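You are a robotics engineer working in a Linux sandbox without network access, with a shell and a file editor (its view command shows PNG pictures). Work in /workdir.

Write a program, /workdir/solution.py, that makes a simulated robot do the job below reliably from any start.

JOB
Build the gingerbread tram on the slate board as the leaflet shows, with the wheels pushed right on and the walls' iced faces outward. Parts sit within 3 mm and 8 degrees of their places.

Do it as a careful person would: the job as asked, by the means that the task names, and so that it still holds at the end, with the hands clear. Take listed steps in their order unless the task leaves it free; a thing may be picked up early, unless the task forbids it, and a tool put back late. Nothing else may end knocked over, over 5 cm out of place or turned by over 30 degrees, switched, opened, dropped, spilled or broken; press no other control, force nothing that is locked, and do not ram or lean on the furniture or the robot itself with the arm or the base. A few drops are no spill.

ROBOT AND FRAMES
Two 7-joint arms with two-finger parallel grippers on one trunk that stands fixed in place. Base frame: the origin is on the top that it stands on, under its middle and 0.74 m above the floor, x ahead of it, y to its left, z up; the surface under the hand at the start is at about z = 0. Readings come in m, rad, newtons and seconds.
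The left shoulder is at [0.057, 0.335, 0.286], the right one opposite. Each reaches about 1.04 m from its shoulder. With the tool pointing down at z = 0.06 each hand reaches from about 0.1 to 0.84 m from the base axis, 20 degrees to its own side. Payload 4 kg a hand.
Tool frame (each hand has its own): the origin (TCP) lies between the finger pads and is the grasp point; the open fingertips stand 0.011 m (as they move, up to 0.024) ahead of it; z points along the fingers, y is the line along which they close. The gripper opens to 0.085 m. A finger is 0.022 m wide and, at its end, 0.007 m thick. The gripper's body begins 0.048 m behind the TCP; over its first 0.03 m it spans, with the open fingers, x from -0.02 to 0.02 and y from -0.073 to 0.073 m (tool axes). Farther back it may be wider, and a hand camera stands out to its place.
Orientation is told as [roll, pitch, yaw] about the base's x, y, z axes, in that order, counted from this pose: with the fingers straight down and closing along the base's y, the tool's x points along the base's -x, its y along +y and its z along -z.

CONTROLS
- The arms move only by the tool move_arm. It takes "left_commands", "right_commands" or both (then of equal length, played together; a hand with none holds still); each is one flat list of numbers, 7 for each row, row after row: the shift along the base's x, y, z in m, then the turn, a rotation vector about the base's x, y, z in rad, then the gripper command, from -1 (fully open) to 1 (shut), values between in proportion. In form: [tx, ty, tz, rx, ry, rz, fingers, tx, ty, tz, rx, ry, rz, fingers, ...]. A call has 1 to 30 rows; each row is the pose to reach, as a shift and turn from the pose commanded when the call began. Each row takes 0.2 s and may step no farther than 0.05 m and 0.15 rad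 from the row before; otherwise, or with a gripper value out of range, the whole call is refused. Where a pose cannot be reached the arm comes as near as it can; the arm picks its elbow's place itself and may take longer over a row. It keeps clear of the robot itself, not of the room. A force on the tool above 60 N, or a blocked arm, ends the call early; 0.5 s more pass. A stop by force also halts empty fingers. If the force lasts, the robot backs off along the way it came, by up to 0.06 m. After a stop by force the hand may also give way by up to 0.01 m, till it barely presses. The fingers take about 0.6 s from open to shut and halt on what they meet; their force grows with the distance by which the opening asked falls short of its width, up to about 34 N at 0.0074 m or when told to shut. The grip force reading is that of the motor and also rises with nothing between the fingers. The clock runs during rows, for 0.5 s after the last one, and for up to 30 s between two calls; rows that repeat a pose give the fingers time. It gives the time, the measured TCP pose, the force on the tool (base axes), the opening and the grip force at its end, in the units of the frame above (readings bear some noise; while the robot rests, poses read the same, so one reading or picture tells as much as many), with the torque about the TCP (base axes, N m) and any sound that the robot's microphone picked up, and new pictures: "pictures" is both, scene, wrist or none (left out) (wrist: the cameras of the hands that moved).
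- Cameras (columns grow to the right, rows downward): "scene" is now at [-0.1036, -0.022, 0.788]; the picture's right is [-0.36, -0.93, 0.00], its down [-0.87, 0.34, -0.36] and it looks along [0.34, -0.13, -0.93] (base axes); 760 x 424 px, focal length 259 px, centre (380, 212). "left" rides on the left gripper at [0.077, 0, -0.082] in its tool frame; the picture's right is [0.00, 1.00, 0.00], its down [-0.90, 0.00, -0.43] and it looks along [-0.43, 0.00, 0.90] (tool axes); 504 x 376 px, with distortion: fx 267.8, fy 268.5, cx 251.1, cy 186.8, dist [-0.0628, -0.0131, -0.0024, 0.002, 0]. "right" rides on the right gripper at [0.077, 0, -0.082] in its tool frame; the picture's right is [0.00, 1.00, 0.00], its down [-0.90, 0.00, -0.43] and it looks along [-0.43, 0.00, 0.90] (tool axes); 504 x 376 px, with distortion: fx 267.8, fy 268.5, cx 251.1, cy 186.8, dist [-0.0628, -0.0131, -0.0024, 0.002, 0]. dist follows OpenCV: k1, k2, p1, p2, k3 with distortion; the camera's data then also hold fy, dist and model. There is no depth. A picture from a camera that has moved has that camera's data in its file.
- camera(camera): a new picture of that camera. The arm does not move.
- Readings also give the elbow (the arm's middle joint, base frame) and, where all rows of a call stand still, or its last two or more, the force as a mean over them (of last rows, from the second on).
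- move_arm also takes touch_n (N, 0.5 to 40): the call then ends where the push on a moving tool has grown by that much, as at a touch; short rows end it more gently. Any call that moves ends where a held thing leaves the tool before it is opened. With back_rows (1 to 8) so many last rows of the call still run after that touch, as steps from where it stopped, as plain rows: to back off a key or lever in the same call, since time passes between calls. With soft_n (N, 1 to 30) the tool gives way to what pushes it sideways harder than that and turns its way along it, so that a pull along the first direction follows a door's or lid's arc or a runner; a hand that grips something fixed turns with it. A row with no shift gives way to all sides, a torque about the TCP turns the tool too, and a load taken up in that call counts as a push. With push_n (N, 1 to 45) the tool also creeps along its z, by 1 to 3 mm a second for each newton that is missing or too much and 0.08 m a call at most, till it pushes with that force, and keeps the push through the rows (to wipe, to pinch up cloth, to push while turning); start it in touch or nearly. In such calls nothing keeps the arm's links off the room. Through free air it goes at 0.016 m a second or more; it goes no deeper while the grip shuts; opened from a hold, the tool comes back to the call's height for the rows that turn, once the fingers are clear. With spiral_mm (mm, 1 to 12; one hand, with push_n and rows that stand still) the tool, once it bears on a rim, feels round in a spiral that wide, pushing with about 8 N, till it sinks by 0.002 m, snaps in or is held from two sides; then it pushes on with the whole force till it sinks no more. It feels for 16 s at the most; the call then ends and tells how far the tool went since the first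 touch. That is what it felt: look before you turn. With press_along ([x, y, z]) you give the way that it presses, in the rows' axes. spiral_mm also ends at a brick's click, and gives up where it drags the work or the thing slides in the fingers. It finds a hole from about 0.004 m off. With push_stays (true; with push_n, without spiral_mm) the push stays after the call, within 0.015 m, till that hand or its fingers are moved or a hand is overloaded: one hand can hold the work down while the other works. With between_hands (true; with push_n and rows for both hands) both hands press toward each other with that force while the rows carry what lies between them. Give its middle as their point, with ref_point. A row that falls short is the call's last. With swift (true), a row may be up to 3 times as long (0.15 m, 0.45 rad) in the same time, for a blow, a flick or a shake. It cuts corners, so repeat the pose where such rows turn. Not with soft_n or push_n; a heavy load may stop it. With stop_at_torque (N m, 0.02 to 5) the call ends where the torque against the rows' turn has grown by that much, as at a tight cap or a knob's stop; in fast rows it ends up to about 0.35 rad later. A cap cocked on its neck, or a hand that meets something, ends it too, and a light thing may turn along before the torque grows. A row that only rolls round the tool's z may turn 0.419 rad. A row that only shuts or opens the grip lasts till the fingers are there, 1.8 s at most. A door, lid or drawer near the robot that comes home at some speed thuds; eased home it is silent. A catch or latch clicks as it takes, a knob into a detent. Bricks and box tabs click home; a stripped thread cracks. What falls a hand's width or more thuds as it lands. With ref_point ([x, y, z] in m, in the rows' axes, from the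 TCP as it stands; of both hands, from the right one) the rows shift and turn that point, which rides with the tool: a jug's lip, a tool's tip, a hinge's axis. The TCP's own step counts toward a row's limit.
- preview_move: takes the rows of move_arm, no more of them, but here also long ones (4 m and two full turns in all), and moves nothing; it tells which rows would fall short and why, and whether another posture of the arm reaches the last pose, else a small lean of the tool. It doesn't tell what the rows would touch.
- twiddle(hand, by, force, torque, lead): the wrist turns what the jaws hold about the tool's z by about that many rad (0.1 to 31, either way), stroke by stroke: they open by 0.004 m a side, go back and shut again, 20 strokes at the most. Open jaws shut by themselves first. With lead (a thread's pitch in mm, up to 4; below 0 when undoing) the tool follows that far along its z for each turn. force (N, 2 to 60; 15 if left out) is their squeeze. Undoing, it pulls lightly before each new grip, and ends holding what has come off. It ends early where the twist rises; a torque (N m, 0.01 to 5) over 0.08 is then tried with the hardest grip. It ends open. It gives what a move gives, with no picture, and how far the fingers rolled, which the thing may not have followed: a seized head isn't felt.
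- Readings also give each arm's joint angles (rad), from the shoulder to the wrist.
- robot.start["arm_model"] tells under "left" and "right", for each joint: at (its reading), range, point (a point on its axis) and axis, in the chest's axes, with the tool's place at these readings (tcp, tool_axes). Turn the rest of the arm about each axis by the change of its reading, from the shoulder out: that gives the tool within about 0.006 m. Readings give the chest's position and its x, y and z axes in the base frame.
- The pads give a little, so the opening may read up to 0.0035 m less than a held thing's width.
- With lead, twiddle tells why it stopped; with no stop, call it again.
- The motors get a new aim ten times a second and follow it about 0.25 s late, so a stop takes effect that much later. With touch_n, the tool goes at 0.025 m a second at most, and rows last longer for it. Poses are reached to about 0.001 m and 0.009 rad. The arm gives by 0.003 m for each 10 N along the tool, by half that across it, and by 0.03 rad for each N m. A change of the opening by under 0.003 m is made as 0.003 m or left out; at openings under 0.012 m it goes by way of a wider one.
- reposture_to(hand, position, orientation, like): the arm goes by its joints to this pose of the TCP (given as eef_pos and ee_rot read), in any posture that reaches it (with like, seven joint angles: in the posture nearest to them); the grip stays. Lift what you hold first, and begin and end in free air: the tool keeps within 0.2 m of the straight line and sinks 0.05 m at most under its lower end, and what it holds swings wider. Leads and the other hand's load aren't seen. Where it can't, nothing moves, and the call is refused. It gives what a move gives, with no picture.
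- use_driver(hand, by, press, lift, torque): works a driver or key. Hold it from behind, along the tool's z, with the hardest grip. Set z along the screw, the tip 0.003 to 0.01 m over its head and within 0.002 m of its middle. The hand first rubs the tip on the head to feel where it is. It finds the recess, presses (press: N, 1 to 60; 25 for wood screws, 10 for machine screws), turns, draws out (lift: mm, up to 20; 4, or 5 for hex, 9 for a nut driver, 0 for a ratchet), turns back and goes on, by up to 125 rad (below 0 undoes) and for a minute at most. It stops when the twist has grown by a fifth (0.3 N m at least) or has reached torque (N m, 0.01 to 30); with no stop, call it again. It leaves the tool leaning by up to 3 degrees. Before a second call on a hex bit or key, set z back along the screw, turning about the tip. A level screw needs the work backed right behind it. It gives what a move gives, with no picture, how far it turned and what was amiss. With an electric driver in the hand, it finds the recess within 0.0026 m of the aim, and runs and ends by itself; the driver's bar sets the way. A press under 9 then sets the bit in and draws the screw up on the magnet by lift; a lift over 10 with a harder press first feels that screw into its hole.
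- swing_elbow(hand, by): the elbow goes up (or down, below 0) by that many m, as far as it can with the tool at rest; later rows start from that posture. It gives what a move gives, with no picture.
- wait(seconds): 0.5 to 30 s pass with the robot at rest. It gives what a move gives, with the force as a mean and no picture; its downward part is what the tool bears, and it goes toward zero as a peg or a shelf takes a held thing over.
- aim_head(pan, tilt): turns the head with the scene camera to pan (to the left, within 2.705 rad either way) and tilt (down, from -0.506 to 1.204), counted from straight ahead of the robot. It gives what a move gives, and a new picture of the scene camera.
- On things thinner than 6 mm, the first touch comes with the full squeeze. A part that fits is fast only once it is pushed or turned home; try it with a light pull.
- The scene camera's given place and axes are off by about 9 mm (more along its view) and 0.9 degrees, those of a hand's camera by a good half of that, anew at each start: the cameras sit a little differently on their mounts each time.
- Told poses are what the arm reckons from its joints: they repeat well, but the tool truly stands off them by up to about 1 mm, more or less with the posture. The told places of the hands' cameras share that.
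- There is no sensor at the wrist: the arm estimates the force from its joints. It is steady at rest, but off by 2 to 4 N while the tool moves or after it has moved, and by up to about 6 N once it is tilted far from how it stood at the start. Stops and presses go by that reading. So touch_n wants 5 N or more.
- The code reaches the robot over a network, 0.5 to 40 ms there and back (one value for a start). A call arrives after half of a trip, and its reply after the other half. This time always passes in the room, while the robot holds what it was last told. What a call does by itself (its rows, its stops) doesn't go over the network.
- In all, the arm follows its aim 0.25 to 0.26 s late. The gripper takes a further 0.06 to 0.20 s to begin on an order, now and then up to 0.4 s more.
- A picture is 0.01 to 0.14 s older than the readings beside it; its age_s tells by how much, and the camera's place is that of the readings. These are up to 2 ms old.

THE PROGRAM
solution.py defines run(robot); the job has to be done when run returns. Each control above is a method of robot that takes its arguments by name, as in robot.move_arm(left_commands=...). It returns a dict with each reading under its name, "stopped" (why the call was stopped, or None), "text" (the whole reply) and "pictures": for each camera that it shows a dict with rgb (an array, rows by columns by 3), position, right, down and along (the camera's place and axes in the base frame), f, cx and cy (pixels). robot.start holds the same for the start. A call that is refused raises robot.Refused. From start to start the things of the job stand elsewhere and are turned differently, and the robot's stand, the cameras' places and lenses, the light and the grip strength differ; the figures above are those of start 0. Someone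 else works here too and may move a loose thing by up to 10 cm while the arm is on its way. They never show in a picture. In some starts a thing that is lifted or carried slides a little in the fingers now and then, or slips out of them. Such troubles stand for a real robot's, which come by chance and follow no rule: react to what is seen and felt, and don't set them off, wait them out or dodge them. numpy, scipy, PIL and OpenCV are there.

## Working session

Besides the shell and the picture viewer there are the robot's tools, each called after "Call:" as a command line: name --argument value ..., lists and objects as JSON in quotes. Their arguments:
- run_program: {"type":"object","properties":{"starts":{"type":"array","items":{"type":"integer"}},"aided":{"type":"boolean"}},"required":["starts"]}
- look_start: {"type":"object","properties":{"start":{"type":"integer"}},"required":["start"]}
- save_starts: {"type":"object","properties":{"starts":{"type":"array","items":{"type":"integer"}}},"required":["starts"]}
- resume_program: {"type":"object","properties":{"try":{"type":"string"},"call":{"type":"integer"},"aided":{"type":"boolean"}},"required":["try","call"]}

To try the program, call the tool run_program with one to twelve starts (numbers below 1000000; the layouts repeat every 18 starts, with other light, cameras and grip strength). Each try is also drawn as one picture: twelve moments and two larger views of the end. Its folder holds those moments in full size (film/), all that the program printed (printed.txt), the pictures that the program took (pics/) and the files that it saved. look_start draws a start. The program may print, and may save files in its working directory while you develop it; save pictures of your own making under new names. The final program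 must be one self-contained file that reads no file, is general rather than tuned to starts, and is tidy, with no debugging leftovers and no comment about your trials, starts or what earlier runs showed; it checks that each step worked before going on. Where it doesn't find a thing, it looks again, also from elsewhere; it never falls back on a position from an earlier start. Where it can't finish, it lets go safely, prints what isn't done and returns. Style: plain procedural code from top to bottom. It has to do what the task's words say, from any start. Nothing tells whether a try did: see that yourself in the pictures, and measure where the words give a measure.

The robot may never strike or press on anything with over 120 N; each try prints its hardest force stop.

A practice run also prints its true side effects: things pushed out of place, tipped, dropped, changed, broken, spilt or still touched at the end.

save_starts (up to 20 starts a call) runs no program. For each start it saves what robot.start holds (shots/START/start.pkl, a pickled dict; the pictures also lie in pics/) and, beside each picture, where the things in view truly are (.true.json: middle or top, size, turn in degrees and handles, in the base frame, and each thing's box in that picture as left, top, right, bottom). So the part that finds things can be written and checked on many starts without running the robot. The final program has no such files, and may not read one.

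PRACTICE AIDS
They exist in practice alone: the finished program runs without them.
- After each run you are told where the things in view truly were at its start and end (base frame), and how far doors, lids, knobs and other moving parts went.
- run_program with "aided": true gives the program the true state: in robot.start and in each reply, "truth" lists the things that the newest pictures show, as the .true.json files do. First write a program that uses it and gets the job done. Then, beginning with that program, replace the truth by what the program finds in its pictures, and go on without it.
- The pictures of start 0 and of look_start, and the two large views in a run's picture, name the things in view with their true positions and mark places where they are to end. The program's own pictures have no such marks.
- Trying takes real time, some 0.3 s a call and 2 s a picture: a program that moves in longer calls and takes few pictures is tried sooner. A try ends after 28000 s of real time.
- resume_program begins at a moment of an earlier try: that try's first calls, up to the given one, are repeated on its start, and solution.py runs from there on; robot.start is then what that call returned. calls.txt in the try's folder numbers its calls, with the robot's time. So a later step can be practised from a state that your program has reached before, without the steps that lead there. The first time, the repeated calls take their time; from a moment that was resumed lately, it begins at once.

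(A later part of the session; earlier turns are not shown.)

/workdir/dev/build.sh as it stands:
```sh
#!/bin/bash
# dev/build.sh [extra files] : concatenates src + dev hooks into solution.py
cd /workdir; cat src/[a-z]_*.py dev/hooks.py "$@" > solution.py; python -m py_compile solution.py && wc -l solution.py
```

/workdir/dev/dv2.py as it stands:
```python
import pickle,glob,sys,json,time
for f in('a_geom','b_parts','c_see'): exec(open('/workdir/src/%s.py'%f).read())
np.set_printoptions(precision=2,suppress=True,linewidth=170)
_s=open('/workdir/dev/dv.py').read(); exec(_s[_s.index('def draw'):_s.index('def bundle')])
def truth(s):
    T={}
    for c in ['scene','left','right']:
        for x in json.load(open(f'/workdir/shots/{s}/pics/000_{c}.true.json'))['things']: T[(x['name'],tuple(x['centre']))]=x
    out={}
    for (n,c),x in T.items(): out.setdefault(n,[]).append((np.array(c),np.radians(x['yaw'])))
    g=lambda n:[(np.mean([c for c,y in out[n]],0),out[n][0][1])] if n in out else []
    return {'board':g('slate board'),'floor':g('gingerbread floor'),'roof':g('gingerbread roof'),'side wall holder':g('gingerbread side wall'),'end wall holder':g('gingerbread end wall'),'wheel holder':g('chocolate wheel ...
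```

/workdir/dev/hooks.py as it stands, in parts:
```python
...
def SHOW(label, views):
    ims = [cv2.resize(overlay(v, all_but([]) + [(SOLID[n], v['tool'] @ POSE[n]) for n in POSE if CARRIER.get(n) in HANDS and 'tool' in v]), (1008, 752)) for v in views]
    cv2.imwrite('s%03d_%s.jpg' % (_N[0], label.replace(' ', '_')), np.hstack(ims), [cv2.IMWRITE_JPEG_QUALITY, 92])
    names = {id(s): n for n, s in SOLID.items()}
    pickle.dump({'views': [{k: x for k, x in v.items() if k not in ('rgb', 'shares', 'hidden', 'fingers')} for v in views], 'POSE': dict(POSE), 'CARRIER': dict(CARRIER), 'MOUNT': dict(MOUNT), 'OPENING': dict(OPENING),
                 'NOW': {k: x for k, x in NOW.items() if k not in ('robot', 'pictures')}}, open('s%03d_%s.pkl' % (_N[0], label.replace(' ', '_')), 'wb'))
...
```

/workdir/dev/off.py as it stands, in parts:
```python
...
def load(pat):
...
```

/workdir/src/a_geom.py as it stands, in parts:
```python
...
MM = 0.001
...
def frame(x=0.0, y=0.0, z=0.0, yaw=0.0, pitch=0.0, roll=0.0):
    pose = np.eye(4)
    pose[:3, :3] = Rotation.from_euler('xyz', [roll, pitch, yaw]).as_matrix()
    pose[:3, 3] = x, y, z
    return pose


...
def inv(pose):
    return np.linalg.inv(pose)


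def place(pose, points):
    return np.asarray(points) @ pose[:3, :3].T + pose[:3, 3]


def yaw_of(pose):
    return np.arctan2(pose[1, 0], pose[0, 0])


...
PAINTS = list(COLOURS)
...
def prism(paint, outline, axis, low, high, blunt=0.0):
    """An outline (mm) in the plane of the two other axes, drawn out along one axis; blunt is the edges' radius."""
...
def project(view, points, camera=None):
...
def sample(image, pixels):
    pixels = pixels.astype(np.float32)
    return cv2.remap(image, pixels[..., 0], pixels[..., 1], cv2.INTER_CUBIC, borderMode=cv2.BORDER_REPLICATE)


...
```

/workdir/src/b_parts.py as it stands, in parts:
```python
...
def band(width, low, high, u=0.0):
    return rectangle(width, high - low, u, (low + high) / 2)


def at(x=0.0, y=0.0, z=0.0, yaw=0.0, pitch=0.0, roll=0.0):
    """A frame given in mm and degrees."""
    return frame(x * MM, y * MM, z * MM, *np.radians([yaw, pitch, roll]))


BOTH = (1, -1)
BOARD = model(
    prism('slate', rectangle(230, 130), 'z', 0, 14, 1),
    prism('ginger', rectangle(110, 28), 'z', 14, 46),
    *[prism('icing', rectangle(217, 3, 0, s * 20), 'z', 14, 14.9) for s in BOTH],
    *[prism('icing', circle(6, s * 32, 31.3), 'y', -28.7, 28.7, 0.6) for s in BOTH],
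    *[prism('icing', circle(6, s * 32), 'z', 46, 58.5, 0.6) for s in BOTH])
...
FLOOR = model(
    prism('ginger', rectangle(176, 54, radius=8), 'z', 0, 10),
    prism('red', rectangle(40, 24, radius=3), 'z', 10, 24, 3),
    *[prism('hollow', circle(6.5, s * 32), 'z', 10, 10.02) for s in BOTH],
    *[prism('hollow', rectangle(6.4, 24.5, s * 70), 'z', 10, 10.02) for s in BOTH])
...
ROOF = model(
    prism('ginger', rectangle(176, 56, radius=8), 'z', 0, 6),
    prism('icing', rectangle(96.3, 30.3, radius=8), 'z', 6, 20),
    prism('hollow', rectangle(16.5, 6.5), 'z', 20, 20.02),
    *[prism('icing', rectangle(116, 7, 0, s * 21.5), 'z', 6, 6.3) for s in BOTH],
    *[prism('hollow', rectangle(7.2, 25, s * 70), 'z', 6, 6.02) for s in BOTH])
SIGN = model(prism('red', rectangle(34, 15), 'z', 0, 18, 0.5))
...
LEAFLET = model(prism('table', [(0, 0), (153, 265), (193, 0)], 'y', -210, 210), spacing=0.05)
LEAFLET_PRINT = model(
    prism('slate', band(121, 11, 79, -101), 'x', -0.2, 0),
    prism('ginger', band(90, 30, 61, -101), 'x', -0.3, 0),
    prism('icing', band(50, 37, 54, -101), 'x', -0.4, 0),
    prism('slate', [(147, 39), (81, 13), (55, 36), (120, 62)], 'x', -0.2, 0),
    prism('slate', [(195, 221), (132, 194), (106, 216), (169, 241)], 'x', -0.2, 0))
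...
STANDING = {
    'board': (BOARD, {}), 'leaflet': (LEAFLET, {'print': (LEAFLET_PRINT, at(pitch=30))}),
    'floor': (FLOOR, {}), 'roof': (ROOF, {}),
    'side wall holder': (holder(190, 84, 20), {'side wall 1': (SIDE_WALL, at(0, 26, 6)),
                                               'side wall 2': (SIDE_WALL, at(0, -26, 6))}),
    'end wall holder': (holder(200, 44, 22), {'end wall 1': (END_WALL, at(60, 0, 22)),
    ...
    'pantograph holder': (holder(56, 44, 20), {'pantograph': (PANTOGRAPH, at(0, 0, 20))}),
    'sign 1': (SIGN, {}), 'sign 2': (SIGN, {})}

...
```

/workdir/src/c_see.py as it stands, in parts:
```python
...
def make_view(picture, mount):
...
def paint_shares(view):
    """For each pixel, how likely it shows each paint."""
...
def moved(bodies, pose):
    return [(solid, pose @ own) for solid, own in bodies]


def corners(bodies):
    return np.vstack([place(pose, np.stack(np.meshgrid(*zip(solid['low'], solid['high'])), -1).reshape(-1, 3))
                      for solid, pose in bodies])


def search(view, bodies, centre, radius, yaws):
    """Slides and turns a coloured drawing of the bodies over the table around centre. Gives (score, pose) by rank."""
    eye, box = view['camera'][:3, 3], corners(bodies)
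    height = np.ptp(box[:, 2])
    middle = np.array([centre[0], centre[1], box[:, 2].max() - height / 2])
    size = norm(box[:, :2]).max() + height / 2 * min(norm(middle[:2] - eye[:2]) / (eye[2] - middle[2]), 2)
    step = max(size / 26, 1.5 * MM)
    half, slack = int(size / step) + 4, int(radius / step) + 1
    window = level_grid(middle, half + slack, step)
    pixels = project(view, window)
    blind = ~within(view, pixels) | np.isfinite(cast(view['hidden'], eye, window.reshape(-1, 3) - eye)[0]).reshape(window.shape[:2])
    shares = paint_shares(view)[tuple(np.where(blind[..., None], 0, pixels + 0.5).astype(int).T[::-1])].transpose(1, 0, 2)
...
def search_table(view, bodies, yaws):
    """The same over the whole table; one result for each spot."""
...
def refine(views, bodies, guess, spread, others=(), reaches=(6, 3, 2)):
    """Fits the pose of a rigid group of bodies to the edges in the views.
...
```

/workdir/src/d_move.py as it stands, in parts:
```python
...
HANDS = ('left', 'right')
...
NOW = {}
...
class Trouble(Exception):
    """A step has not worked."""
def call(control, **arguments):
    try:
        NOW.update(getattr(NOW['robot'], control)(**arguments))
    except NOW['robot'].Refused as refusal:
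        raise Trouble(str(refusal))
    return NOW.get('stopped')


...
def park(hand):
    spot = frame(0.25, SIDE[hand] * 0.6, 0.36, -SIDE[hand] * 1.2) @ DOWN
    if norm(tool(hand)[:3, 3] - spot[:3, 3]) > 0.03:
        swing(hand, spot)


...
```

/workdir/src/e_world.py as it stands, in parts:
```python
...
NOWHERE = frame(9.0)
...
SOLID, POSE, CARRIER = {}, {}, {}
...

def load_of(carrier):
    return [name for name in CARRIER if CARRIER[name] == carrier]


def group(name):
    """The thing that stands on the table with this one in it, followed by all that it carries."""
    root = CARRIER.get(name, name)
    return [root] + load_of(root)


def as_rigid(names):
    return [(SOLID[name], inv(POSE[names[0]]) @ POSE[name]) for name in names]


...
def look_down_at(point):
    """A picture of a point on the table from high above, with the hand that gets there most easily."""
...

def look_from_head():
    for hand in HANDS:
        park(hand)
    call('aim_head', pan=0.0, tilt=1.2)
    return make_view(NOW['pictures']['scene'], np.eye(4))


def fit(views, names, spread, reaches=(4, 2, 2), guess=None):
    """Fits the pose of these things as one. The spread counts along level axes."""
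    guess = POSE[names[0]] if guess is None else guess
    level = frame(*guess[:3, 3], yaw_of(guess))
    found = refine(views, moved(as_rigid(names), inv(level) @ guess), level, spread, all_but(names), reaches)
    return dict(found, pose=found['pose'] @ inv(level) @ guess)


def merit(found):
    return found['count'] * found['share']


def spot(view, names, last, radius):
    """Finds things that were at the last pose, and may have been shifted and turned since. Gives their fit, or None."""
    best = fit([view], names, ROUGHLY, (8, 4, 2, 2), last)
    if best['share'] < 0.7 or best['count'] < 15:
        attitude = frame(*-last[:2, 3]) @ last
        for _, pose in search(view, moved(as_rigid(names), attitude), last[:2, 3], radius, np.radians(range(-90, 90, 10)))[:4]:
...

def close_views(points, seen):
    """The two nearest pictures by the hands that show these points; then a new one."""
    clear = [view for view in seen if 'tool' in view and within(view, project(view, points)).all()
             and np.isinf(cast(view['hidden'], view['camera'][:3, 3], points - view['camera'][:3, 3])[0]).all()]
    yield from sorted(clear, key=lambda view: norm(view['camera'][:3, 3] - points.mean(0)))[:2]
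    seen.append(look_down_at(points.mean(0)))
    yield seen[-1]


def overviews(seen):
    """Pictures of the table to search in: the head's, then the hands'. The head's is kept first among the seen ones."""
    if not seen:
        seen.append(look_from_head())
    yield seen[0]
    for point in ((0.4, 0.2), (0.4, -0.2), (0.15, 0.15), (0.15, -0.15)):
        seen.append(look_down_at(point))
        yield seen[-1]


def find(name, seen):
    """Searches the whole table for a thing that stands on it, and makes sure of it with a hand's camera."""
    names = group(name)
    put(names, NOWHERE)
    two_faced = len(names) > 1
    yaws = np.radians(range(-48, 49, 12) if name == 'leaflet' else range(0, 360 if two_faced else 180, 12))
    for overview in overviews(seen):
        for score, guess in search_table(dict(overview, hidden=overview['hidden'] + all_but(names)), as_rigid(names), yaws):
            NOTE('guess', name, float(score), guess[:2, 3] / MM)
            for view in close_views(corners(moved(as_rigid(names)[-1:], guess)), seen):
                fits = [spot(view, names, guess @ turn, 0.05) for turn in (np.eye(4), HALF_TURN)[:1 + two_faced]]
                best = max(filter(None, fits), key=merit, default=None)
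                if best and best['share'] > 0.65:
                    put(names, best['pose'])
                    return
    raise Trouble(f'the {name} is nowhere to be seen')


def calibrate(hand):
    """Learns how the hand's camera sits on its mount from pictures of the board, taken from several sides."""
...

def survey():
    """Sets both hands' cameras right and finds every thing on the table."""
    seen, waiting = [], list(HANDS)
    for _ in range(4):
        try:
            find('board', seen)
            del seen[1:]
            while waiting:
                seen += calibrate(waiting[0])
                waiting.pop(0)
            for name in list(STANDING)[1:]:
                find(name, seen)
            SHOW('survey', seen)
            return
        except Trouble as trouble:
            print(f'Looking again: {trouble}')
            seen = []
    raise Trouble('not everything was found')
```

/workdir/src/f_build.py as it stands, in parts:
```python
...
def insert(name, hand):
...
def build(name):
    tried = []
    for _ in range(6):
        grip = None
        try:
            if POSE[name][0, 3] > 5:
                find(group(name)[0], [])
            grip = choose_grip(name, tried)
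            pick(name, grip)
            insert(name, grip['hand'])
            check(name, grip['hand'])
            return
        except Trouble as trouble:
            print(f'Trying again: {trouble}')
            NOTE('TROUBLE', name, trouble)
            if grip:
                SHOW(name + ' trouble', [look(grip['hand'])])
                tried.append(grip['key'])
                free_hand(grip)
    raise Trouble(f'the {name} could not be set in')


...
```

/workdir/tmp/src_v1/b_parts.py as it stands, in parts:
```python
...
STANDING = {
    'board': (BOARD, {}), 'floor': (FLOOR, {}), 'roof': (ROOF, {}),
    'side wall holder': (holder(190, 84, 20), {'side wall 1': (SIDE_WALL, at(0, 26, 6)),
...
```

View /workdir/runs/019_start15/pics/005_scene.png

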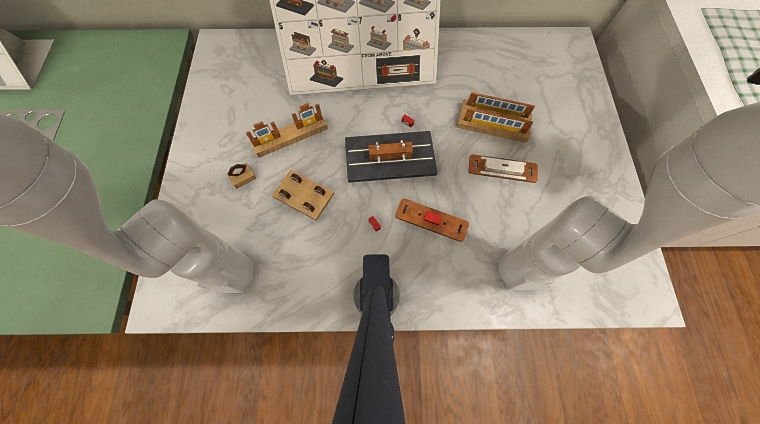

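View /workdir/tmp/a.png

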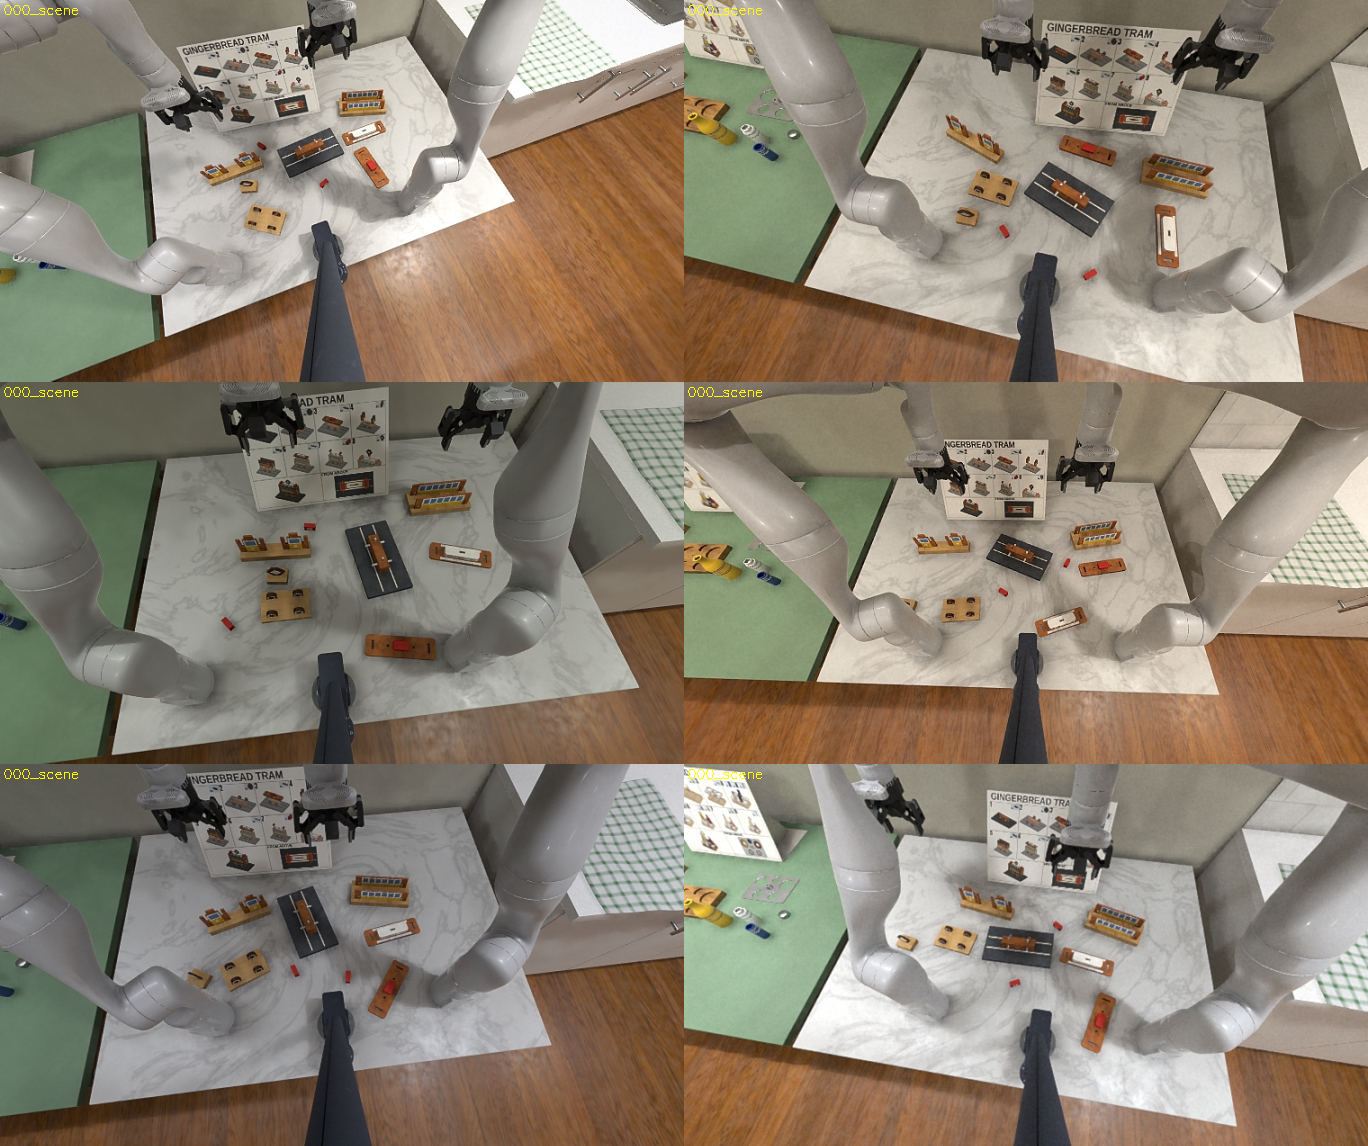

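```bash
cd /workdir; python - <<'E'
import re
p='src/c_see.py'; s=open(p).read()
s=s.replace("""    eye, box = view['camera'][:3, 3], corners(bodies)
""","""    bodies = [(solid, own) for solid, own in bodies if any(p['paint'] for p in solid['prisms'])]
    eye, box = view['camera'][:3, 3], corners(bodies)
""")
open(p,'w').write(s)
p='src/e_world.py'; s=open(p).read()
a=s.index("def look_from_head"); b=s.index("def fit(")
s=s[:a]+s[b:]
s=s.replace('''def close_views(points, seen):''','''def look_from_head():
    """A picture of the whole table, set right by the board once that is known."""
    for hand in HANDS:
        park(hand)
    call('aim_head', pan=0.0, tilt=1.08)
    view = make_view(NOW['pictures']['scene'], np.eye(4))
    found = None if lost('board') else spot(view, group('board'), POSE['board'], 0.04)
    if found:
        view['camera'] = POSE['board'] @ inv(found['pose']) @ view['camera']
    return view


def new_views(points, seen):
    """A new picture of each of these points that a hand can get to."""
    for point in points:
        try:
            seen.append(look_down_at(point))
        except Trouble as trouble:
            print(f'No picture from there: {trouble}')
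            continue
        yield seen[-1]


def close_views(points, seen):''')
s=s.replace('''    seen.append(look_down_at(points.mean(0)))
    yield seen[-1]
''','''    yield from new_views([points.mean(0)], seen)
''')
s=s.replace('''    for point in ((0.4, 0.2), (0.4, -0.2), (0.15, 0.15), (0.15, -0.15)):
        seen.append(look_down_at(point))
        yield seen[-1]
''','''    yield from new_views([(0.4, 0.2), (0.4, -0.2), (0.15, 0.15), (0.15, -0.15)], seen)
''')
s=s.replace('''            for view in close_views(corners(moved(as_rigid(names)[-1:], guess)), seen):''',
'''            for view in [overview] if name == 'leaflet' else close_views(corners(moved(as_rigid(names), guess)), seen):''')
s=s.replace("two_faced = len(names) > 1","two_faced = 'wall' in name or name == 'board' and len(names) > 1")
s=s.replace('''def load_of(carrier):''','''def lost(name):
    return POSE[name][0, 3] > NOWHERE[0, 3] / 2


def load_of(carrier):''')
a=s.index("def survey")
s=s[:a]+'''def survey():
    """Sets both hands' cameras right and finds the things on the table."""
    seen, waiting = [], list(HANDS)
    for _ in range(6):
        try:
            if lost('board'):
                find('board', [])
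            while waiting:
                seen += calibrate(waiting[0])
                waiting.pop(0)
            seen.insert(0, look_from_head())
            break
        except Trouble as trouble:
            print(f'Looking again: {trouble}')
            POSE['board'] = NOWHERE
    else:
        raise Trouble('the cameras could not be set right')
    for name in list(STANDING)[1:]:
        try:
            find(name, seen)
        except Trouble as trouble:
            print(f'Left for later: {trouble}')
    SHOW('survey', seen)
'''
open(p,'w').write(s)
p='src/f_build.py'; s=open(p).read()
s=s.replace("if POSE[name][0, 3] > 5:","if lost(name):")
open(p,'w').write(s)
p='src/b_parts.py'; s=open(p).read()
open(p,'w').write(s)
E
cat > tmp/d2.py <<'E'
exec(open('/workdir/dev/dv2.py').read())
for s in map(int,sys.argv[1:]):
    d=pickle.load(open(f'shots/{s}/start.pkl','rb')); v=make_view(d['pictures']['scene'],np.eye(4)); t=time.time()
    solid,held=STANDING['leaflet']; B=[(solid,np.eye(4)),*held.values()]
    r=search_table(v,B,np.radians(range(-48,49,12))); o=''
    for sc,p in r:
        f=refine([v],B,p,[15*MM,15*MM,3*MM,.008,.008,.15],(),(10,6,3,2))
        o+=' | %.2f [%.2f %.2f %d] -> [%.3f %.3f %d] %.2f %d'%(sc,*p[:2,3],np.degrees(yaw_of(p)),*f['pose'][:2,3],np.degrees(yaw_of(f['pose'])),f['share'],f['count'])
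    print(s,o,'%.0fs'%(time.time()-t),flush=True)
E
python tmp/d2.py $(seq 0 17)
```

```text
0  | 0.52 [0.56 0.03 0] -> [0.575 0.031 -6] 0.91 103 | 0.52 [0.47 -0.26 48] -> [0.476 -0.269 44] 0.39 32 | 0.51 [0.17 -0.23 24] -> [0.163 -0.201 15] 0.35 37 1s
1  | 0.54 [0.51 0.47 -48] -> [0.502 0.481 -50] 0.37 31 | 0.51 [0.13 -0.03 -48] -> [0.138 -0.042 -41] 0.26 32 | 0.50 [0.46 0.43 -36] -> [0.453 0.442 -37] 0.32 30 1s
2  | 0.53 [0.30 -0.29 36] -> [0.285 -0.282 34] 0.36 43 | 0.53 [0.50 0.27 -48] -> [0.479 0.259 -49] 0.28 33 | 0.51 [0.56 0.04 12] -> [0.564 0.046 7] 0.76 112 1s
3  | 0.52 [0.54 -0.09 12] -> [0.529 -0.086 6] 0.94 136 | 0.50 [0.16 -0.24 48] -> [0.163 -0.256 46] 0.37 46 | 0.49 [0.45 0.14 -24] -> [0.452 0.128 -22] 0.34 45 1s
4  | 0.54 [0.55 0.02 -12] -> [0.550 0.030 -12] 0.82 122 | 0.54 [0.05 -0.19 48] -> [0.032 -0.181 48] 0.22 30 | 0.53 [0.48 0.43 -48] -> [0.472 0.430 -49] 0.37 40 1s
5  | 0.55 [0.57 -0.02 0] -> [0.572 -0.027 3] 0.81 133 | 0.51 [0.29 -0.27 24] -> [0.280 -0.279 22] 0.30 41 | 0.50 [0.25 -0.33 12] -> [0.247 -0.318 12] 0.43 59 1s
6  | 0.52 [0.36 0.31 -48] -> [0.357 0.309 -48] 0.27 33 | 0.51 [0.36 0.43 -48] -> [0.372 0.431 -48] 0.34 38 | 0.50 [0.39 0.09 -12] -> [0.389 0.101 -11] 0.52 83 1s
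7  | 0.54 [0.01 -0.10 0] -> [0.019 -0.098 0] 0.26 31 | 0.54 [0.57 0.12 0] -> [0.569 0.118 -2] 0.87 95 | 0.52 [0.45 0.51 -36] -> [0.410 0.484 -33] 0.31 28 1s
8  | 0.55 [0.57 0.15 0] -> [0.567 0.146 0] 0.85 88 | 0.53 [0.13 -0.11 0] -> [0.118 -0.113 -2] 0.34 38 | 0.50 [0.22 -0.09 24] -> [0.229 -0.078 23] 0.29 31 1s
9  | 0.53 [0.52 0.35 -48] -> [0.488 0.328 -47] 0.30 31 | 0.53 [0.60 0.04 0] -> [0.607 0.045 -1] 0.61 74 | 0.50 [0.04 -0.07 -24] -> [0.034 -0.060 -26] 0.20 27 1s
10  | 0.52 [0.10 0.40 -48] -> [0.115 0.396 -43] 0.23 22 | 0.51 [0.51 0.15 -48] -> [0.497 0.148 -48] 0.36 50 | 0.49 [0.53 -0.17 12] -> [0.545 -0.170 2] 0.93 124 1s
11  | 0.57 [0.53 0.17 0] -> [0.533 0.174 0] 0.77 101 | 0.52 [0.42 0.41 -48] -> [0.389 0.407 -45] 0.36 39 | 0.51 [0.49 0.33 -48] -> [0.504 0.342 -48] 0.33 37 1s
12  | 0.55 [0.61 -0.04 0] -> [0.603 -0.038 1] 0.91 93 | 0.52 [0.53 0.36 -48] -> [0.513 0.354 -50] 0.40 34 | 0.50 [0.26 -0.25 48] -> [0.258 -0.246 46] 0.35 35 1s
13  | 0.53 [0.04 0.39 -48] -> [0.053 0.392 -46] 0.26 18 | 0.53 [0.60 -0.04 12] -> [0.612 -0.035 4] 0.89 100 | 0.52 [0.12 0.54 -48] -> [0.104 0.513 -48] 0.24 14 1s
14  | 0.53 [0.57 0.05 0] -> [0.570 0.053 0] 0.87 98 | 0.51 [0.03 -0.09 -12] -> [0.036 -0.095 -12] 0.23 31 | 0.50 [0.08 -0.03 0] -> [0.049 -0.036 -5] 0.18 23 1s
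15  | 0.53 [0.47 0.37 -48] -> [0.461 0.371 -50] 0.39 42 | 0.52 [0.57 0.04 12] -> [0.582 0.046 6] 0.88 119 | 0.50 [0.11 -0.12 0] -> [0.118 -0.130 2] 0.21 34 1s
16  | 0.51 [0.46 0.26 -48] -> [0.448 0.257 -44] 0.37 43 | 0.50 [0.17 -0.12 0] -> [0.182 -0.120 -2] 0.25 37 | 0.50 [0.61 0.00 0] -> [0.611 0.003 0] 0.91 122 1s
17  | 0.55 [0.48 0.45 -48] -> [0.468 0.464 -50] 0.32 29 | 0.53 [0.48 0.40 -36] -> [0.450 0.396 -35] 0.26 29 | 0.51 [0.48 0.31 -36] -> [0.484 0.305 -37] 0.32 37 1s
```

```bash
cd /workdir; cat > tmp/d3.py <<'E'
exec(open('/workdir/dev/dv2.py').read())
ims=[]
for s,(x,y,yaw) in {0:(.575,.031,-6),1:(.58,0,0),3:(.529,-.086,6),6:(.389,.101,-8),10:(.545,-.17,2),17:(.58,-.04,0)}.items():
    d=pickle.load(open(f'shots/{s}/start.pkl','rb')); v=make_view(d['pictures']['scene'],np.eye(4))
    P=frame(x,y,0,np.radians(yaw))@at(pitch=30)
    u,w=np.meshgrid(np.arange(230,-230,-1.0),np.arange(310,-20,-1.0))
    pts=place(P,np.stack([0*u,u,w],-1)*MM); px=project(v,pts)
    im=sample(v['rgb'],px).clip(0,255); sh=paint_shares(v)
    S=np.stack([sample(np.ascontiguousarray(sh[...,PAINTS.index(k)]).astype(np.float32),px) for k in('ginger','table','slate')],-1).clip(0,1)*255
    ims.append(np.vstack([im,S])[:,:,::-1].astype(np.uint8))
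cv2.imwrite('tmp/a.png',np.vstack([np.hstack(ims[:3]),np.hstack(ims[3:])])[::1])
E
python tmp/d3.py
```

```text
(no output)
```

View /workdir/tmp/a.png

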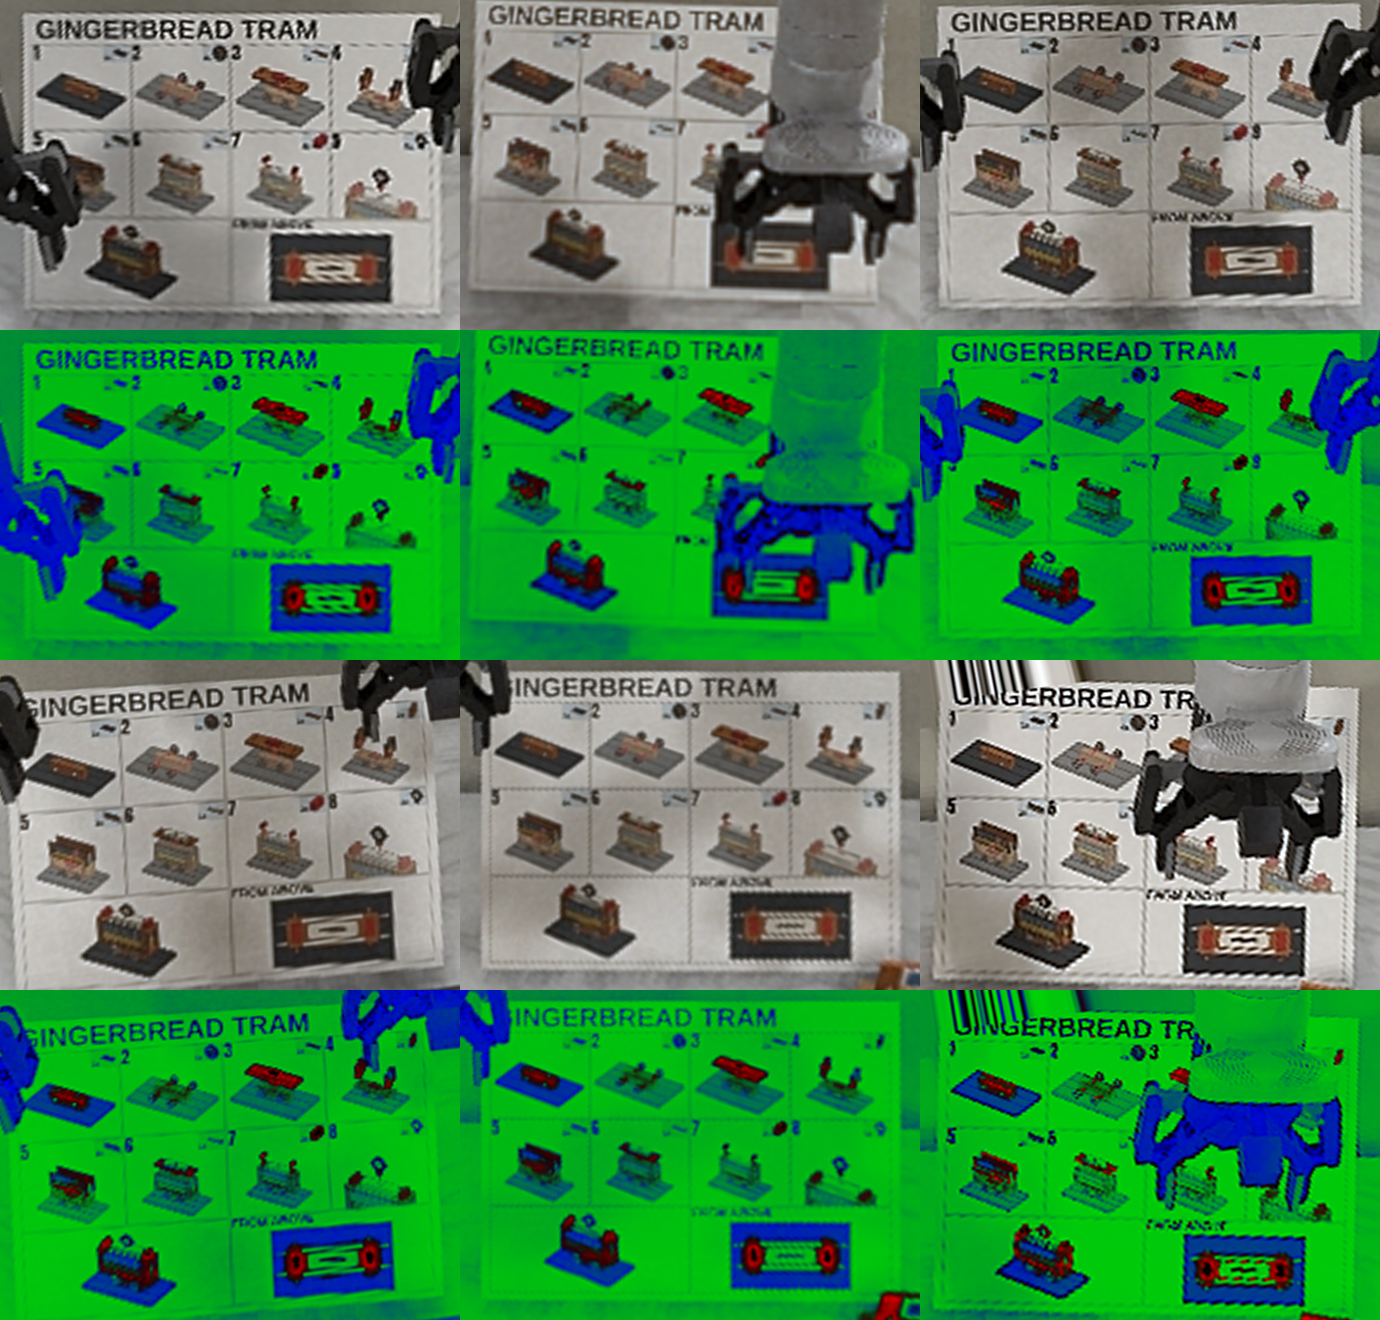

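```bash
cd /workdir; python - <<'E'
p='src/b_parts.py'; s=open(p).read()
s=s.replace("""    prism('ginger', band(90, 30, 61, -101), 'x', -0.3, 0),
    prism('icing', band(50, 37, 54, -101), 'x', -0.4, 0),
""","""    prism('icing', band(48, 32, 59, -101), 'x', -0.4, 0),
    *[prism('ginger', band(21, 30, 61, s * 35 - 101), 'x', -0.3, 0) for s in BOTH],
""")
open(p,'w').write(s)
E
sed -i 's/range(-48,49,12)/range(-30,31,6)/' tmp/d2.py; python tmp/d2.py $(seq 0 17) | cut -c1-130
```

```text
0  | 0.58 [0.57 0.03 -6] -> [0.574 0.032 -6] 0.87 116 | 0.55 [0.15 -0.21 18] -> [0.162 -0.200 15] 0.29 36 | 0.52 [0.27 -0.19 -12] 
1  | 0.54 [0.60 0.02 -6] -> [0.600 0.020 -2] 0.78 100 | 0.51 [0.09 -0.06 -12] -> [0.081 -0.064 -14] 0.24 35 | 0.51 [0.16 -0.10 12]
2  | 0.52 [0.29 -0.30 29] -> [0.289 -0.292 31] 0.36 51 | 0.51 [0.24 -0.24 29] -> [0.248 -0.247 33] 0.28 40 | 0.51 [0.32 -0.17 0] -
3  | 0.56 [0.54 -0.07 6] -> [0.528 -0.086 6] 0.95 145 | 0.52 [0.49 -0.09 24] -> [0.510 -0.095 17] 0.40 61 | 0.52 [0.46 0.15 -24] -
4  | 0.60 [0.55 0.02 -12] -> [0.550 0.030 -12] 0.81 131 | 0.52 [0.10 -0.08 -6] -> [0.099 -0.075 -5] 0.27 48 | 0.52 [0.15 -0.15 6] 
5  | 0.60 [0.57 -0.02 0] -> [0.572 -0.027 3] 0.81 131 | 0.52 [0.30 -0.27 24] -> [0.282 -0.285 23] 0.26 40 | 0.51 [0.25 -0.32 12] -
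6  | 0.55 [0.38 0.09 0] -> [0.377 0.098 -2] 0.89 148 | 0.51 [0.48 0.35 -29] -> [0.482 0.347 -33] 0.37 54 | 0.51 [0.03 -0.07 -6] ->
7  | 0.59 [0.59 0.12 -6] -> [0.572 0.118 -2] 0.80 101 | 0.51 [0.01 -0.18 29] -> [-0.004 -0.176 26] 0.26 33 | 0.50 [0.12 0.00 -29] 
8  | 0.58 [0.56 0.15 6] -> [0.567 0.146 0] 0.80 97 | 0.53 [0.22 -0.09 24] -> [0.228 -0.082 25] 0.26 31 | 0.53 [0.13 -0.11 0] -> [0
9  | 0.58 [0.60 0.04 0] -> [0.608 0.046 -2] 0.63 89 | 0.54 [0.03 -0.08 -24] -> [0.040 -0.073 -25] 0.21 34 | 0.52 [0.58 -0.04 18] -
10  | 0.57 [0.55 -0.17 6] -> [0.545 -0.169 2] 0.90 139 | 0.51 [0.26 -0.26 29] -> [0.256 -0.265 29] 0.32 45 | 0.50 [0.18 -0.33 24] 
11  | 0.60 [0.53 0.17 0] -> [0.533 0.174 0] 0.78 123 | 0.53 [0.04 -0.07 -12] -> [0.037 -0.088 -7] 0.24 37 | 0.53 [0.39 0.25 -12] -
12  | 0.60 [0.61 -0.04 0] -> [0.604 -0.038 1] 0.91 111 | 0.51 [0.07 0.57 -29] -> [0.066 0.583 -24] 0.30 33 | 0.51 [0.28 -0.21 29] 
13  | 0.60 [0.61 -0.04 6] -> [0.612 -0.036 4] 0.89 116 | 0.52 [0.16 -0.21 29] -> [0.155 -0.204 26] 0.28 37 | 0.52 [0.23 -0.30 24] 
14  | 0.58 [0.57 0.05 0] -> [0.571 0.053 0] 0.83 110 | 0.52 [0.03 -0.09 -12] -> [0.025 -0.092 -16] 0.28 45 | 0.52 [0.51 0.45 -29] 
15  | 0.57 [0.58 0.04 6] -> [0.583 0.046 6] 0.88 135 | 0.53 [0.47 0.22 -12] -> [0.491 0.215 -4] 0.25 41 | 0.52 [0.13 -0.12 6] -> [
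16  | 0.58 [0.61 0.00 0] -> [0.611 0.003 0] 0.90 136 | 0.53 [0.17 -0.12 6] -> [0.169 -0.122 12] 0.24 41 | 0.51 [0.33 -0.14 6] -> [
17  | 0.53 [0.57 -0.03 -6] -> [0.566 -0.031 0] 0.84 124 | 0.53 [0.51 0.41 -29] -> [0.501 0.410 -26] 0.28 36 | 0.53 [0.44 -0.24 -29
```

```bash
cd /workdir; python - <<'E'
p='src/b_parts.py'; s=open(p).read()
s=s.replace("""    'board': (BOARD, {}), 'leaflet': (LEAFLET, {'print': (LEAFLET_PRINT, at(pitch=30))}),
    'floor': (FLOOR, {}), 'roof': (ROOF, {}),""","""    'board': (BOARD, {}), 'floor': (FLOOR, {}), 'roof': (ROOF, {}),""")
s=s.replace("""'sign 2': (SIGN, {})}""","""'sign 2': (SIGN, {}), 'leaflet': (LEAFLET, {'print': (LEAFLET_PRINT, at(pitch=30))})}""")
open(p,'w').write(s)
p='src/e_world.py'; s=open(p).read()
s=s.replace("range(-48, 49, 12) if name","range(-30, 31, 6) if name")
open(p,'w').write(s)
E
dev/build.sh
```

```text
1206 solution.py
```

Call:
run_program --starts '[15]'

```text
start 15: the program ran to its end; ended at 417 s after 169 calls; force stops 0; side effects: none; picture: runs/020_start15/film.png
truly, at the start (base frame, m): slate board middle [0.362, -0.038, 0.03], turned -85.0 degrees; chocolate wheel middle [0.25, 0.225, 0.02], turned -120.0 degrees; chocolate wheel middle [0.293, 0.2, 0.02], turned -120.0 degrees; chocolate wheel middle [0.215, 0.164, 0.02], turned -120.0 degrees; chocolate wheel middle [0.259, 0.14, 0.02], turned -120.0 degrees; gingerbread floor middle [0.184, -0.136, 0.012], turned -112.0 degrees; gingerbread end wall middle [0.401, 0.283, 0.053], turned -64.0 degrees; gingerbread end wall middle [0.455, 0.176, 0.053], turned -64.0 degrees; gingerbread side wall middle [0.444, -0.32, 0.036], turned -105.0 degrees; gingerbread side wall middle [0.495, -0.333, 0.036], turned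 -105.0 degrees; gingerbread roof middle [0.325, -0.331, 0.01], turned -100.0 degrees; marzipan sign middle [0.174, 0.004, 0.009], turned 34.0 degrees; marzipan sign middle [0.471, -0.089, 0.009], turned 51.0 degrees; chocolate pantograph middle [0.307, 0.343, 0.033], turned -58.0 degrees; biscuit holder middle [0.428, 0.229, 0.011], turned -64.0 degrees; leaflet middle [0.681, 0.042, 0.133], turned -85.0 degrees
truly, at the end (base frame, m): slate board middle [0.363, -0.038, 0.03], turned -86.0 degrees; chocolate wheel middle [0.341, -0.008, 0.031], turned -86.0 degrees; chocolate wheel middle [0.293, 0.201, 0.02], turned -120.0 degrees; chocolate wheel middle [0.346, -0.072, 0.03], turned -86.0 degrees; chocolate wheel middle [0.385, -0.069, 0.03], turned 94.0 degrees; gingerbread floor middle [0.184, -0.136, 0.012], turned -112.0 degrees; gingerbread end wall middle [0.401, 0.283, 0.053], turned -64.0 degrees; gingerbread end wall middle [0.455, 0.176, 0.053], turned -64.0 degrees; gingerbread side wall middle [0.444, -0.32, 0.036], turned -105.0 degrees; gingerbread side wall middle [0.495, -0.333, 0.036], turned -105.0 degrees; gingerbread roof middle [0.325, -0.331, 0.01], turned -100.0 degrees; marzipan sign middle [0.174, 0.004, 0.009], turned 34.0 degrees; marzipan sign middle [0.471, -0.089, 0.009], turned 51.0 degrees; chocolate pantograph middle [0.307, 0.343, 0.033], turned -58.0 degrees; biscuit holder middle [0.307, 0.343, 0.01], turned -58.0 degrees
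-37.36   0.52] 0.813 1597 [-0.    0.02  0.01  0.75 -0.01 -0.06] 0.812 1586
[130 299/175] lined 1 [-0.19  0.03  0.19] [ 0.01 -1.92 -0.95]
[131 301/177] pushed [ 0.2  -9.12 -0.14] [1.4, -1.4, -0.4]
[132 301/178] shoved -0.274 0.909
[133 305/180] pushed [ 0.16 -0.19  0.03] [5.6, -1.1, -1.2]
[137 309/183] CHECK wheel 3 [-0.01  0.19 -0.    5.75  1.34 -9.  ] 0.407 11
Trying again: the wheel 3 does not sit in its place
[137 309/183] TROUBLE wheel 3 the wheel 3 does not sit in its place
[140 312/186] grip wheel 3 ('left', 0, 0, False, False) 0.261
[146 325/191]   spot wheel 3 [ 0.84 -1.26  0.06  0.11  0.07  3.05] 0.545 12
Trying again: the wheel 3 is not where it was seen
[146 325/191] TROUBLE wheel 3 the wheel 3 is not where it was seen
[152 336/196]   spot board [10.47  1.87 -2.3   7.86  0.62 14.59] 0.949 166
[152 336/198] guess wheel 3 0.577 [436. 344.]
[155 350/204]   spot wheel 3 [-38.91   9.95   0.    -0.    -0.   174.96] 0.750 3
[155 350/204] guess wheel 3 0.562 [469.  279.5]
[155 350/204]   spot wheel 3 [-0. -0.  0.  0.  0. -0.] 0.000 0
[158 352/206]   spot wheel 3 [-34.94  39.38  -0.01  -0.    -0.   178.07] 0.500 3
[158 352/206] guess wheel 3 0.557 [388.  553.5]
[158 352/206]   spot wheel 3 [ 7.91 12.57  0.45  0.09 -0.03  2.33] 0.615 8
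[158 352/207]   spot wheel 3 [  -5.44   11.1     0.51    0.25   -0.04 -212.94] 0.444 4
[161 365/212]   spot wheel 3 [-10.97  21.1    0.16  -0.43   0.08  87.38] 0.565 13
[164 380/220] guess wheel 3 0.536 [485.5 -82.5]
[164 380/220]   spot wheel 3 [   -3.      21.55     0.71    -0.04     0.01 -1222.91] 1.000 4
[168 406/230]   spot wheel 3 [    5.54    -2.62     0.32     0.51    -0.41 -1380.32] 0.889 8
[168 406/230] guess wheel 3 0.531 [515.  134.5]
[168 406/230]   spot wheel 3 [  31.06    1.46   -0.05   -0.93    0.15 -329.6 ] 1.000 14
[168 406/230]   spot wheel 3 [  18.14   13.38   -0.08   -3.27    1.02 -571.16] 1.000 31
Trying again: no way to take hold of the wheel 3
[168 406/230] TROUBLE wheel 3 no way to take hold of the wheel 3
Trying again: no way to take hold of the wheel 3
[168 406/230] TROUBLE wheel 3 no way to take hold of the wheel 3
Trying again: no way to take hold of the wheel 3
[168 406/230] TROUBLE wheel 3 no way to take hold of the wheel 3
Trying again: no way to take hold of the wheel 3
[168 406/230] TROUBLE wheel 3 no way to take hold of the wheel 3
Stopping: the wheel 3 could not be set in
Not done: wheel 3, wheel 4, floor, end wall 1, end wall 2, side wall 1, side wall 2, roof, sign 1, sign 2, pantograph
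```

```bash
cd /workdir; head -75 runs/020_start15/printed.txt | cut -c1-150; ls runs/020_start15/*.jpg
```

```text
[3 23/11] guess board 0.596 [365.21 -29.  ]
[6 36/17]   spot board [-12.84   1.52   0.17   2.17   0.96 -29.04] 0.997 384
[10 52/23]   spot board [ 1.5   2.05  3.59  1.08 -4.41  4.77] 0.987 512
[14 68/29]   spot board [ 3.13 -3.59  4.21  1.64  7.41  0.74] 0.989 981
[19 76/32]   spot board [  2.5    3.72   4.56 -10.98   5.51  -0.49] 0.988 964
[24 85/36]   spot board [-5.11  2.95  3.59 -2.91 -9.66  2.22] 0.992 975
[24 85/37] calibrate left [-5.04 -6.43  2.52 -6.24 13.22  5.45  1.85 -3.11 -0.   -2.53 -1.31 -0.27] 0.195 3523
[29 97/41]   spot board [ 0.71 -6.77  1.39 -5.55  4.36 -5.23] 0.985 532
[33 113/47]   spot board [-4.    3.65  0.97  1.89  1.23  0.54] 0.993 994
[38 120/50]   spot board [ 2.21  4.8   0.87  0.35 -6.38 -0.55] 0.982 839
[43 130/54]   spot board [ 5.76 -3.69  0.92 -8.56 -4.81  0.16] 0.986 927
[43 130/54] calibrate right [ 2.29 -2.79  0.25 -4.83  5.79  3.66 -3.99  0.12  0.   -3.16 -2.42 -1.05] 0.206 3339
[46 137/58]   spot board [10.2   1.57 -1.99  5.85  0.69 16.51] 0.988 162
[46 137/60] guess floor 0.729 [ 183.66 -133.71]
[46 137/60]   spot floor [ -0.1   -1.54  -1.52  -1.82  -1.79 -80.09] 0.997 354
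[46 137/62] guess roof 0.631 [ 326.86 -331.33]
[46 137/62]   spot roof [ -0.53   1.64   0.56  -0.27   2.23 -68.45] 1.000 130
[46 137/68] guess side wall holder 0.559 [ 469.55 -324.97]
[46 137/69]   spot side wall holder [-1.64 -1.02  0.55 -2.13 -1.51 46.79] 0.875 273
[46 137/69]   spot side wall holder [ 1.9   1.19  0.23  2.95  1.02 46.43] 0.719 202
[46 137/74] guess end wall holder 0.575 [431.47 228.19]
[46 137/74]   spot end wall holder [  2.45  -3.07   0.59  -4.78  -3.13 -69.24] 0.933 250
[46 137/74]   spot end wall holder [ -2.66   3.32   0.19   4.42   2.92 -69.33] 0.924 231
[46 137/78] guess wheel holder 0.582 [259.69 186.26]
[49 165/86]   spot wheel holder [-6.84  1.24  3.93 -0.39 -0.85  6.71] 0.910 201
[49 165/89] guess pantograph holder 0.627 [313.56 346.56]
[49 165/89]   spot pantograph holder [ 2.07  4.8  -2.09 -0.17  0.7  24.51] 0.980 96
[49 165/91] guess sign 1 0.793 [175.5   6. ]
[49 165/91]   spot sign 1 [ -0.38   0.29  -2.01   0.93  -0.62 -55.1 ] 0.914 64
[49 165/93] guess sign 2 0.738 [475.  -89.5]
[49 165/93]   spot sign 2 [-0.8   1.41 -2.25 -2.79 -0.02 55.34] 1.000 50
[49 165/95] guess leaflet 0.580 [597.3   24.86]
[49 165/95]   spot leaflet [ -8.08   8.56   5.85   1.82   1.43 -12.79] 0.923 143
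[49 165/97] grip wheel 1 ('right', 0, 0, False, False) 0.454
[54 191/105]   spot wheel holder [ 2.46  0.78 -3.52  1.49 -1.97 -7.68] 0.874 291
[56 192/106] part wheel 1 [ 0.06  0.08 -0.12 11.97  1.89 10.16] 0.839 115 z 1.041
[59 197/108] width 26.900 10.900 [0.4, -1.8, 1.4]
[65 206/115]   spot board [-0.71  1.06 -0.17  3.27 -3.08 -1.09] 0.865 587
[67 208/116] place [365.1  -37.68   0.65] 0.581 801 [-0.01 -0.    0.02 -0.31 -0.   -0.01] 0.579 800
[67 208/116] held wheel 1 [-0.68  0.06 -0.47  0.    0.66  0.45] 0.936 220
[69 210/118] held wheel 1 [-0.53 -0.18 -0.61  0.05  3.62  0.38] 0.915 311
[69 210/119] place [364.81 -37.88   0.67] 0.603 1142 [-0.02 -0.03  0.02 -1.55 -0.29  0.07] 0.600 1134
[72 214/121] lined 3 [-0.11  0.03 -0.05] [-0.65  1.23 -2.97]
[73 217/122] pushed [-0.42  8.71 -0.18] [0.4, -0.9, 0.2]
[74 217/123] shoved -0.382 0.733
[75 220/125] pushed [ 0.19  0.74 -0.11] [-5.9, -0.5, 2.4]
[79 224/127] CHECK wheel 1 [ 0.23  0.21 -0.16 14.    1.43  2.51] 0.793 23
[79 224/128] grip wheel 2 ('right', 0, 0, False, False) 0.641
[84 232/131]   spot wheel holder [ 0.15  0.   -0.05 -0.15  2.96 -2.91] 0.872 260
[86 234/132] part wheel 2 [-0.06  0.11 -0.15 17.74  4.02  5.29] 0.888 119 z 1.447
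[89 238/134] width 26.900 8.500 [0.1, 0.2, 0.3]
[95 248/141]   spot board [ 0.07 -0.38  0.07  0.45  3.88 -0.4 ] 0.858 610
[97 250/143] place [365.02 -37.5    0.3 ] 0.561 792 [ 0.04 -0.    0.03 -0.48 -0.37  0.  ] 0.552 729
[97 250/143] held wheel 2 [-0.57  0.19 -0.27  0.02 -5.96  0.15] 0.935 215
[99 252/145] held wheel 2 [-0.56  0.2  -0.34  0.04 -4.64  0.3 ] 0.923 313
[99 252/145] place [365.84 -37.4    0.88] 0.588 1107 [-0.02 -0.03 -0.04 -0.07 -0.74  0.37] 0.582 1059
[102 256/148] lined 3 [ 0.4  -0.02 -0.2 ] [-0.39  3.72 -1.79]
[103 259/149] pushed [-0.1   9.24  0.34] [-0.2, -0.8, 1.1]
[104 259/150] shoved -0.351 0.729
[105 262/152] pushed [-0.1   1.02  0.42] [-5.7, -0.4, 1.2]
[109 267/154] CHECK wheel 2 [ 0.11  0.29 -0.1  16.13  4.32 10.8 ] 0.760 19
[109 267/155] grip wheel 3 ('right', 0, 0, False, False) 0.276
[114 274/158]   spot wheel holder [ 0.58  0.42  0.06 -0.41  0.28  1.29] 0.810 230
[116 276/159] part wheel 3 [-0.13  0.05  0.15 15.28  2.41  0.19] 0.856 113 z 1.605
[119 280/161] width 26.900 8.100 [1.0, -0.6, 1.0]
[125 292/169]   spot board [ 0.38 -0.88  0.3  -5.23  6.9   0.04] 0.941 640
[127 294/171] place [365.32 -37.42   0.46] 0.700 989 [ 0.    0.02 -0.04  0.01  0.59  0.18] 0.701 989
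[127 294/171] held wheel 3 [ 2.13 -0.36  0.56  0.05 -0.48 -0.14] 0.918 213
[129 297/173] held wheel 3 [ 1.96 -0.53  0.44  0.04  1.27  0.08] 0.872 300
[129 297/174] place [365.42 -37.36   0.52] 0.813 1597 [-0.    0.02  0.01  0.75 -0.01 -0.06] 0.812 1586
[130 299/175] lined 1 [-0.19  0.03  0.19] [ 0.01 -1.92 -0.95]
[131 301/177] pushed [ 0.2  -9.12 -0.14] [1.4, -1.4, -0.4]
[132 301/178] shoved -0.274 0.909
[133 305/180] pushed [ 0.16 -0.19  0.03] [5.6, -1.1, -1.2]
[137 309/183] CHECK wheel 3 [-0.01  0.19 -0.    5.75  1.34 -9.  ] 0.407 11
runs/020_start15/s049_survey.jpg
runs/020_start15/s056_wheel_1_pick.jpg
runs/020_start15/s069_wheel_1_place.jpg
runs/020_start15/s079_wheel_1_check.jpg
runs/020_start15/s086_wheel_2_pick.jpg
runs/020_start15/s099_wheel_2_place.jpg
runs/020_start15/s109_wheel_2_check.jpg
runs/020_start15/s116_wheel_3_pick.jpg
runs/020_start15/s129_wheel_3_place.jpg
runs/020_start15/s137_wheel_3_check.jpg
runs/020_start15/s138_wheel_3_trouble.jpg
runs/020_start15/s146_wheel_3_unseen.jpg
runs/020_start15/s147_wheel_3_trouble.jpg
```

View /workdir/runs/020_start15/s137_wheel_3_check.jpg

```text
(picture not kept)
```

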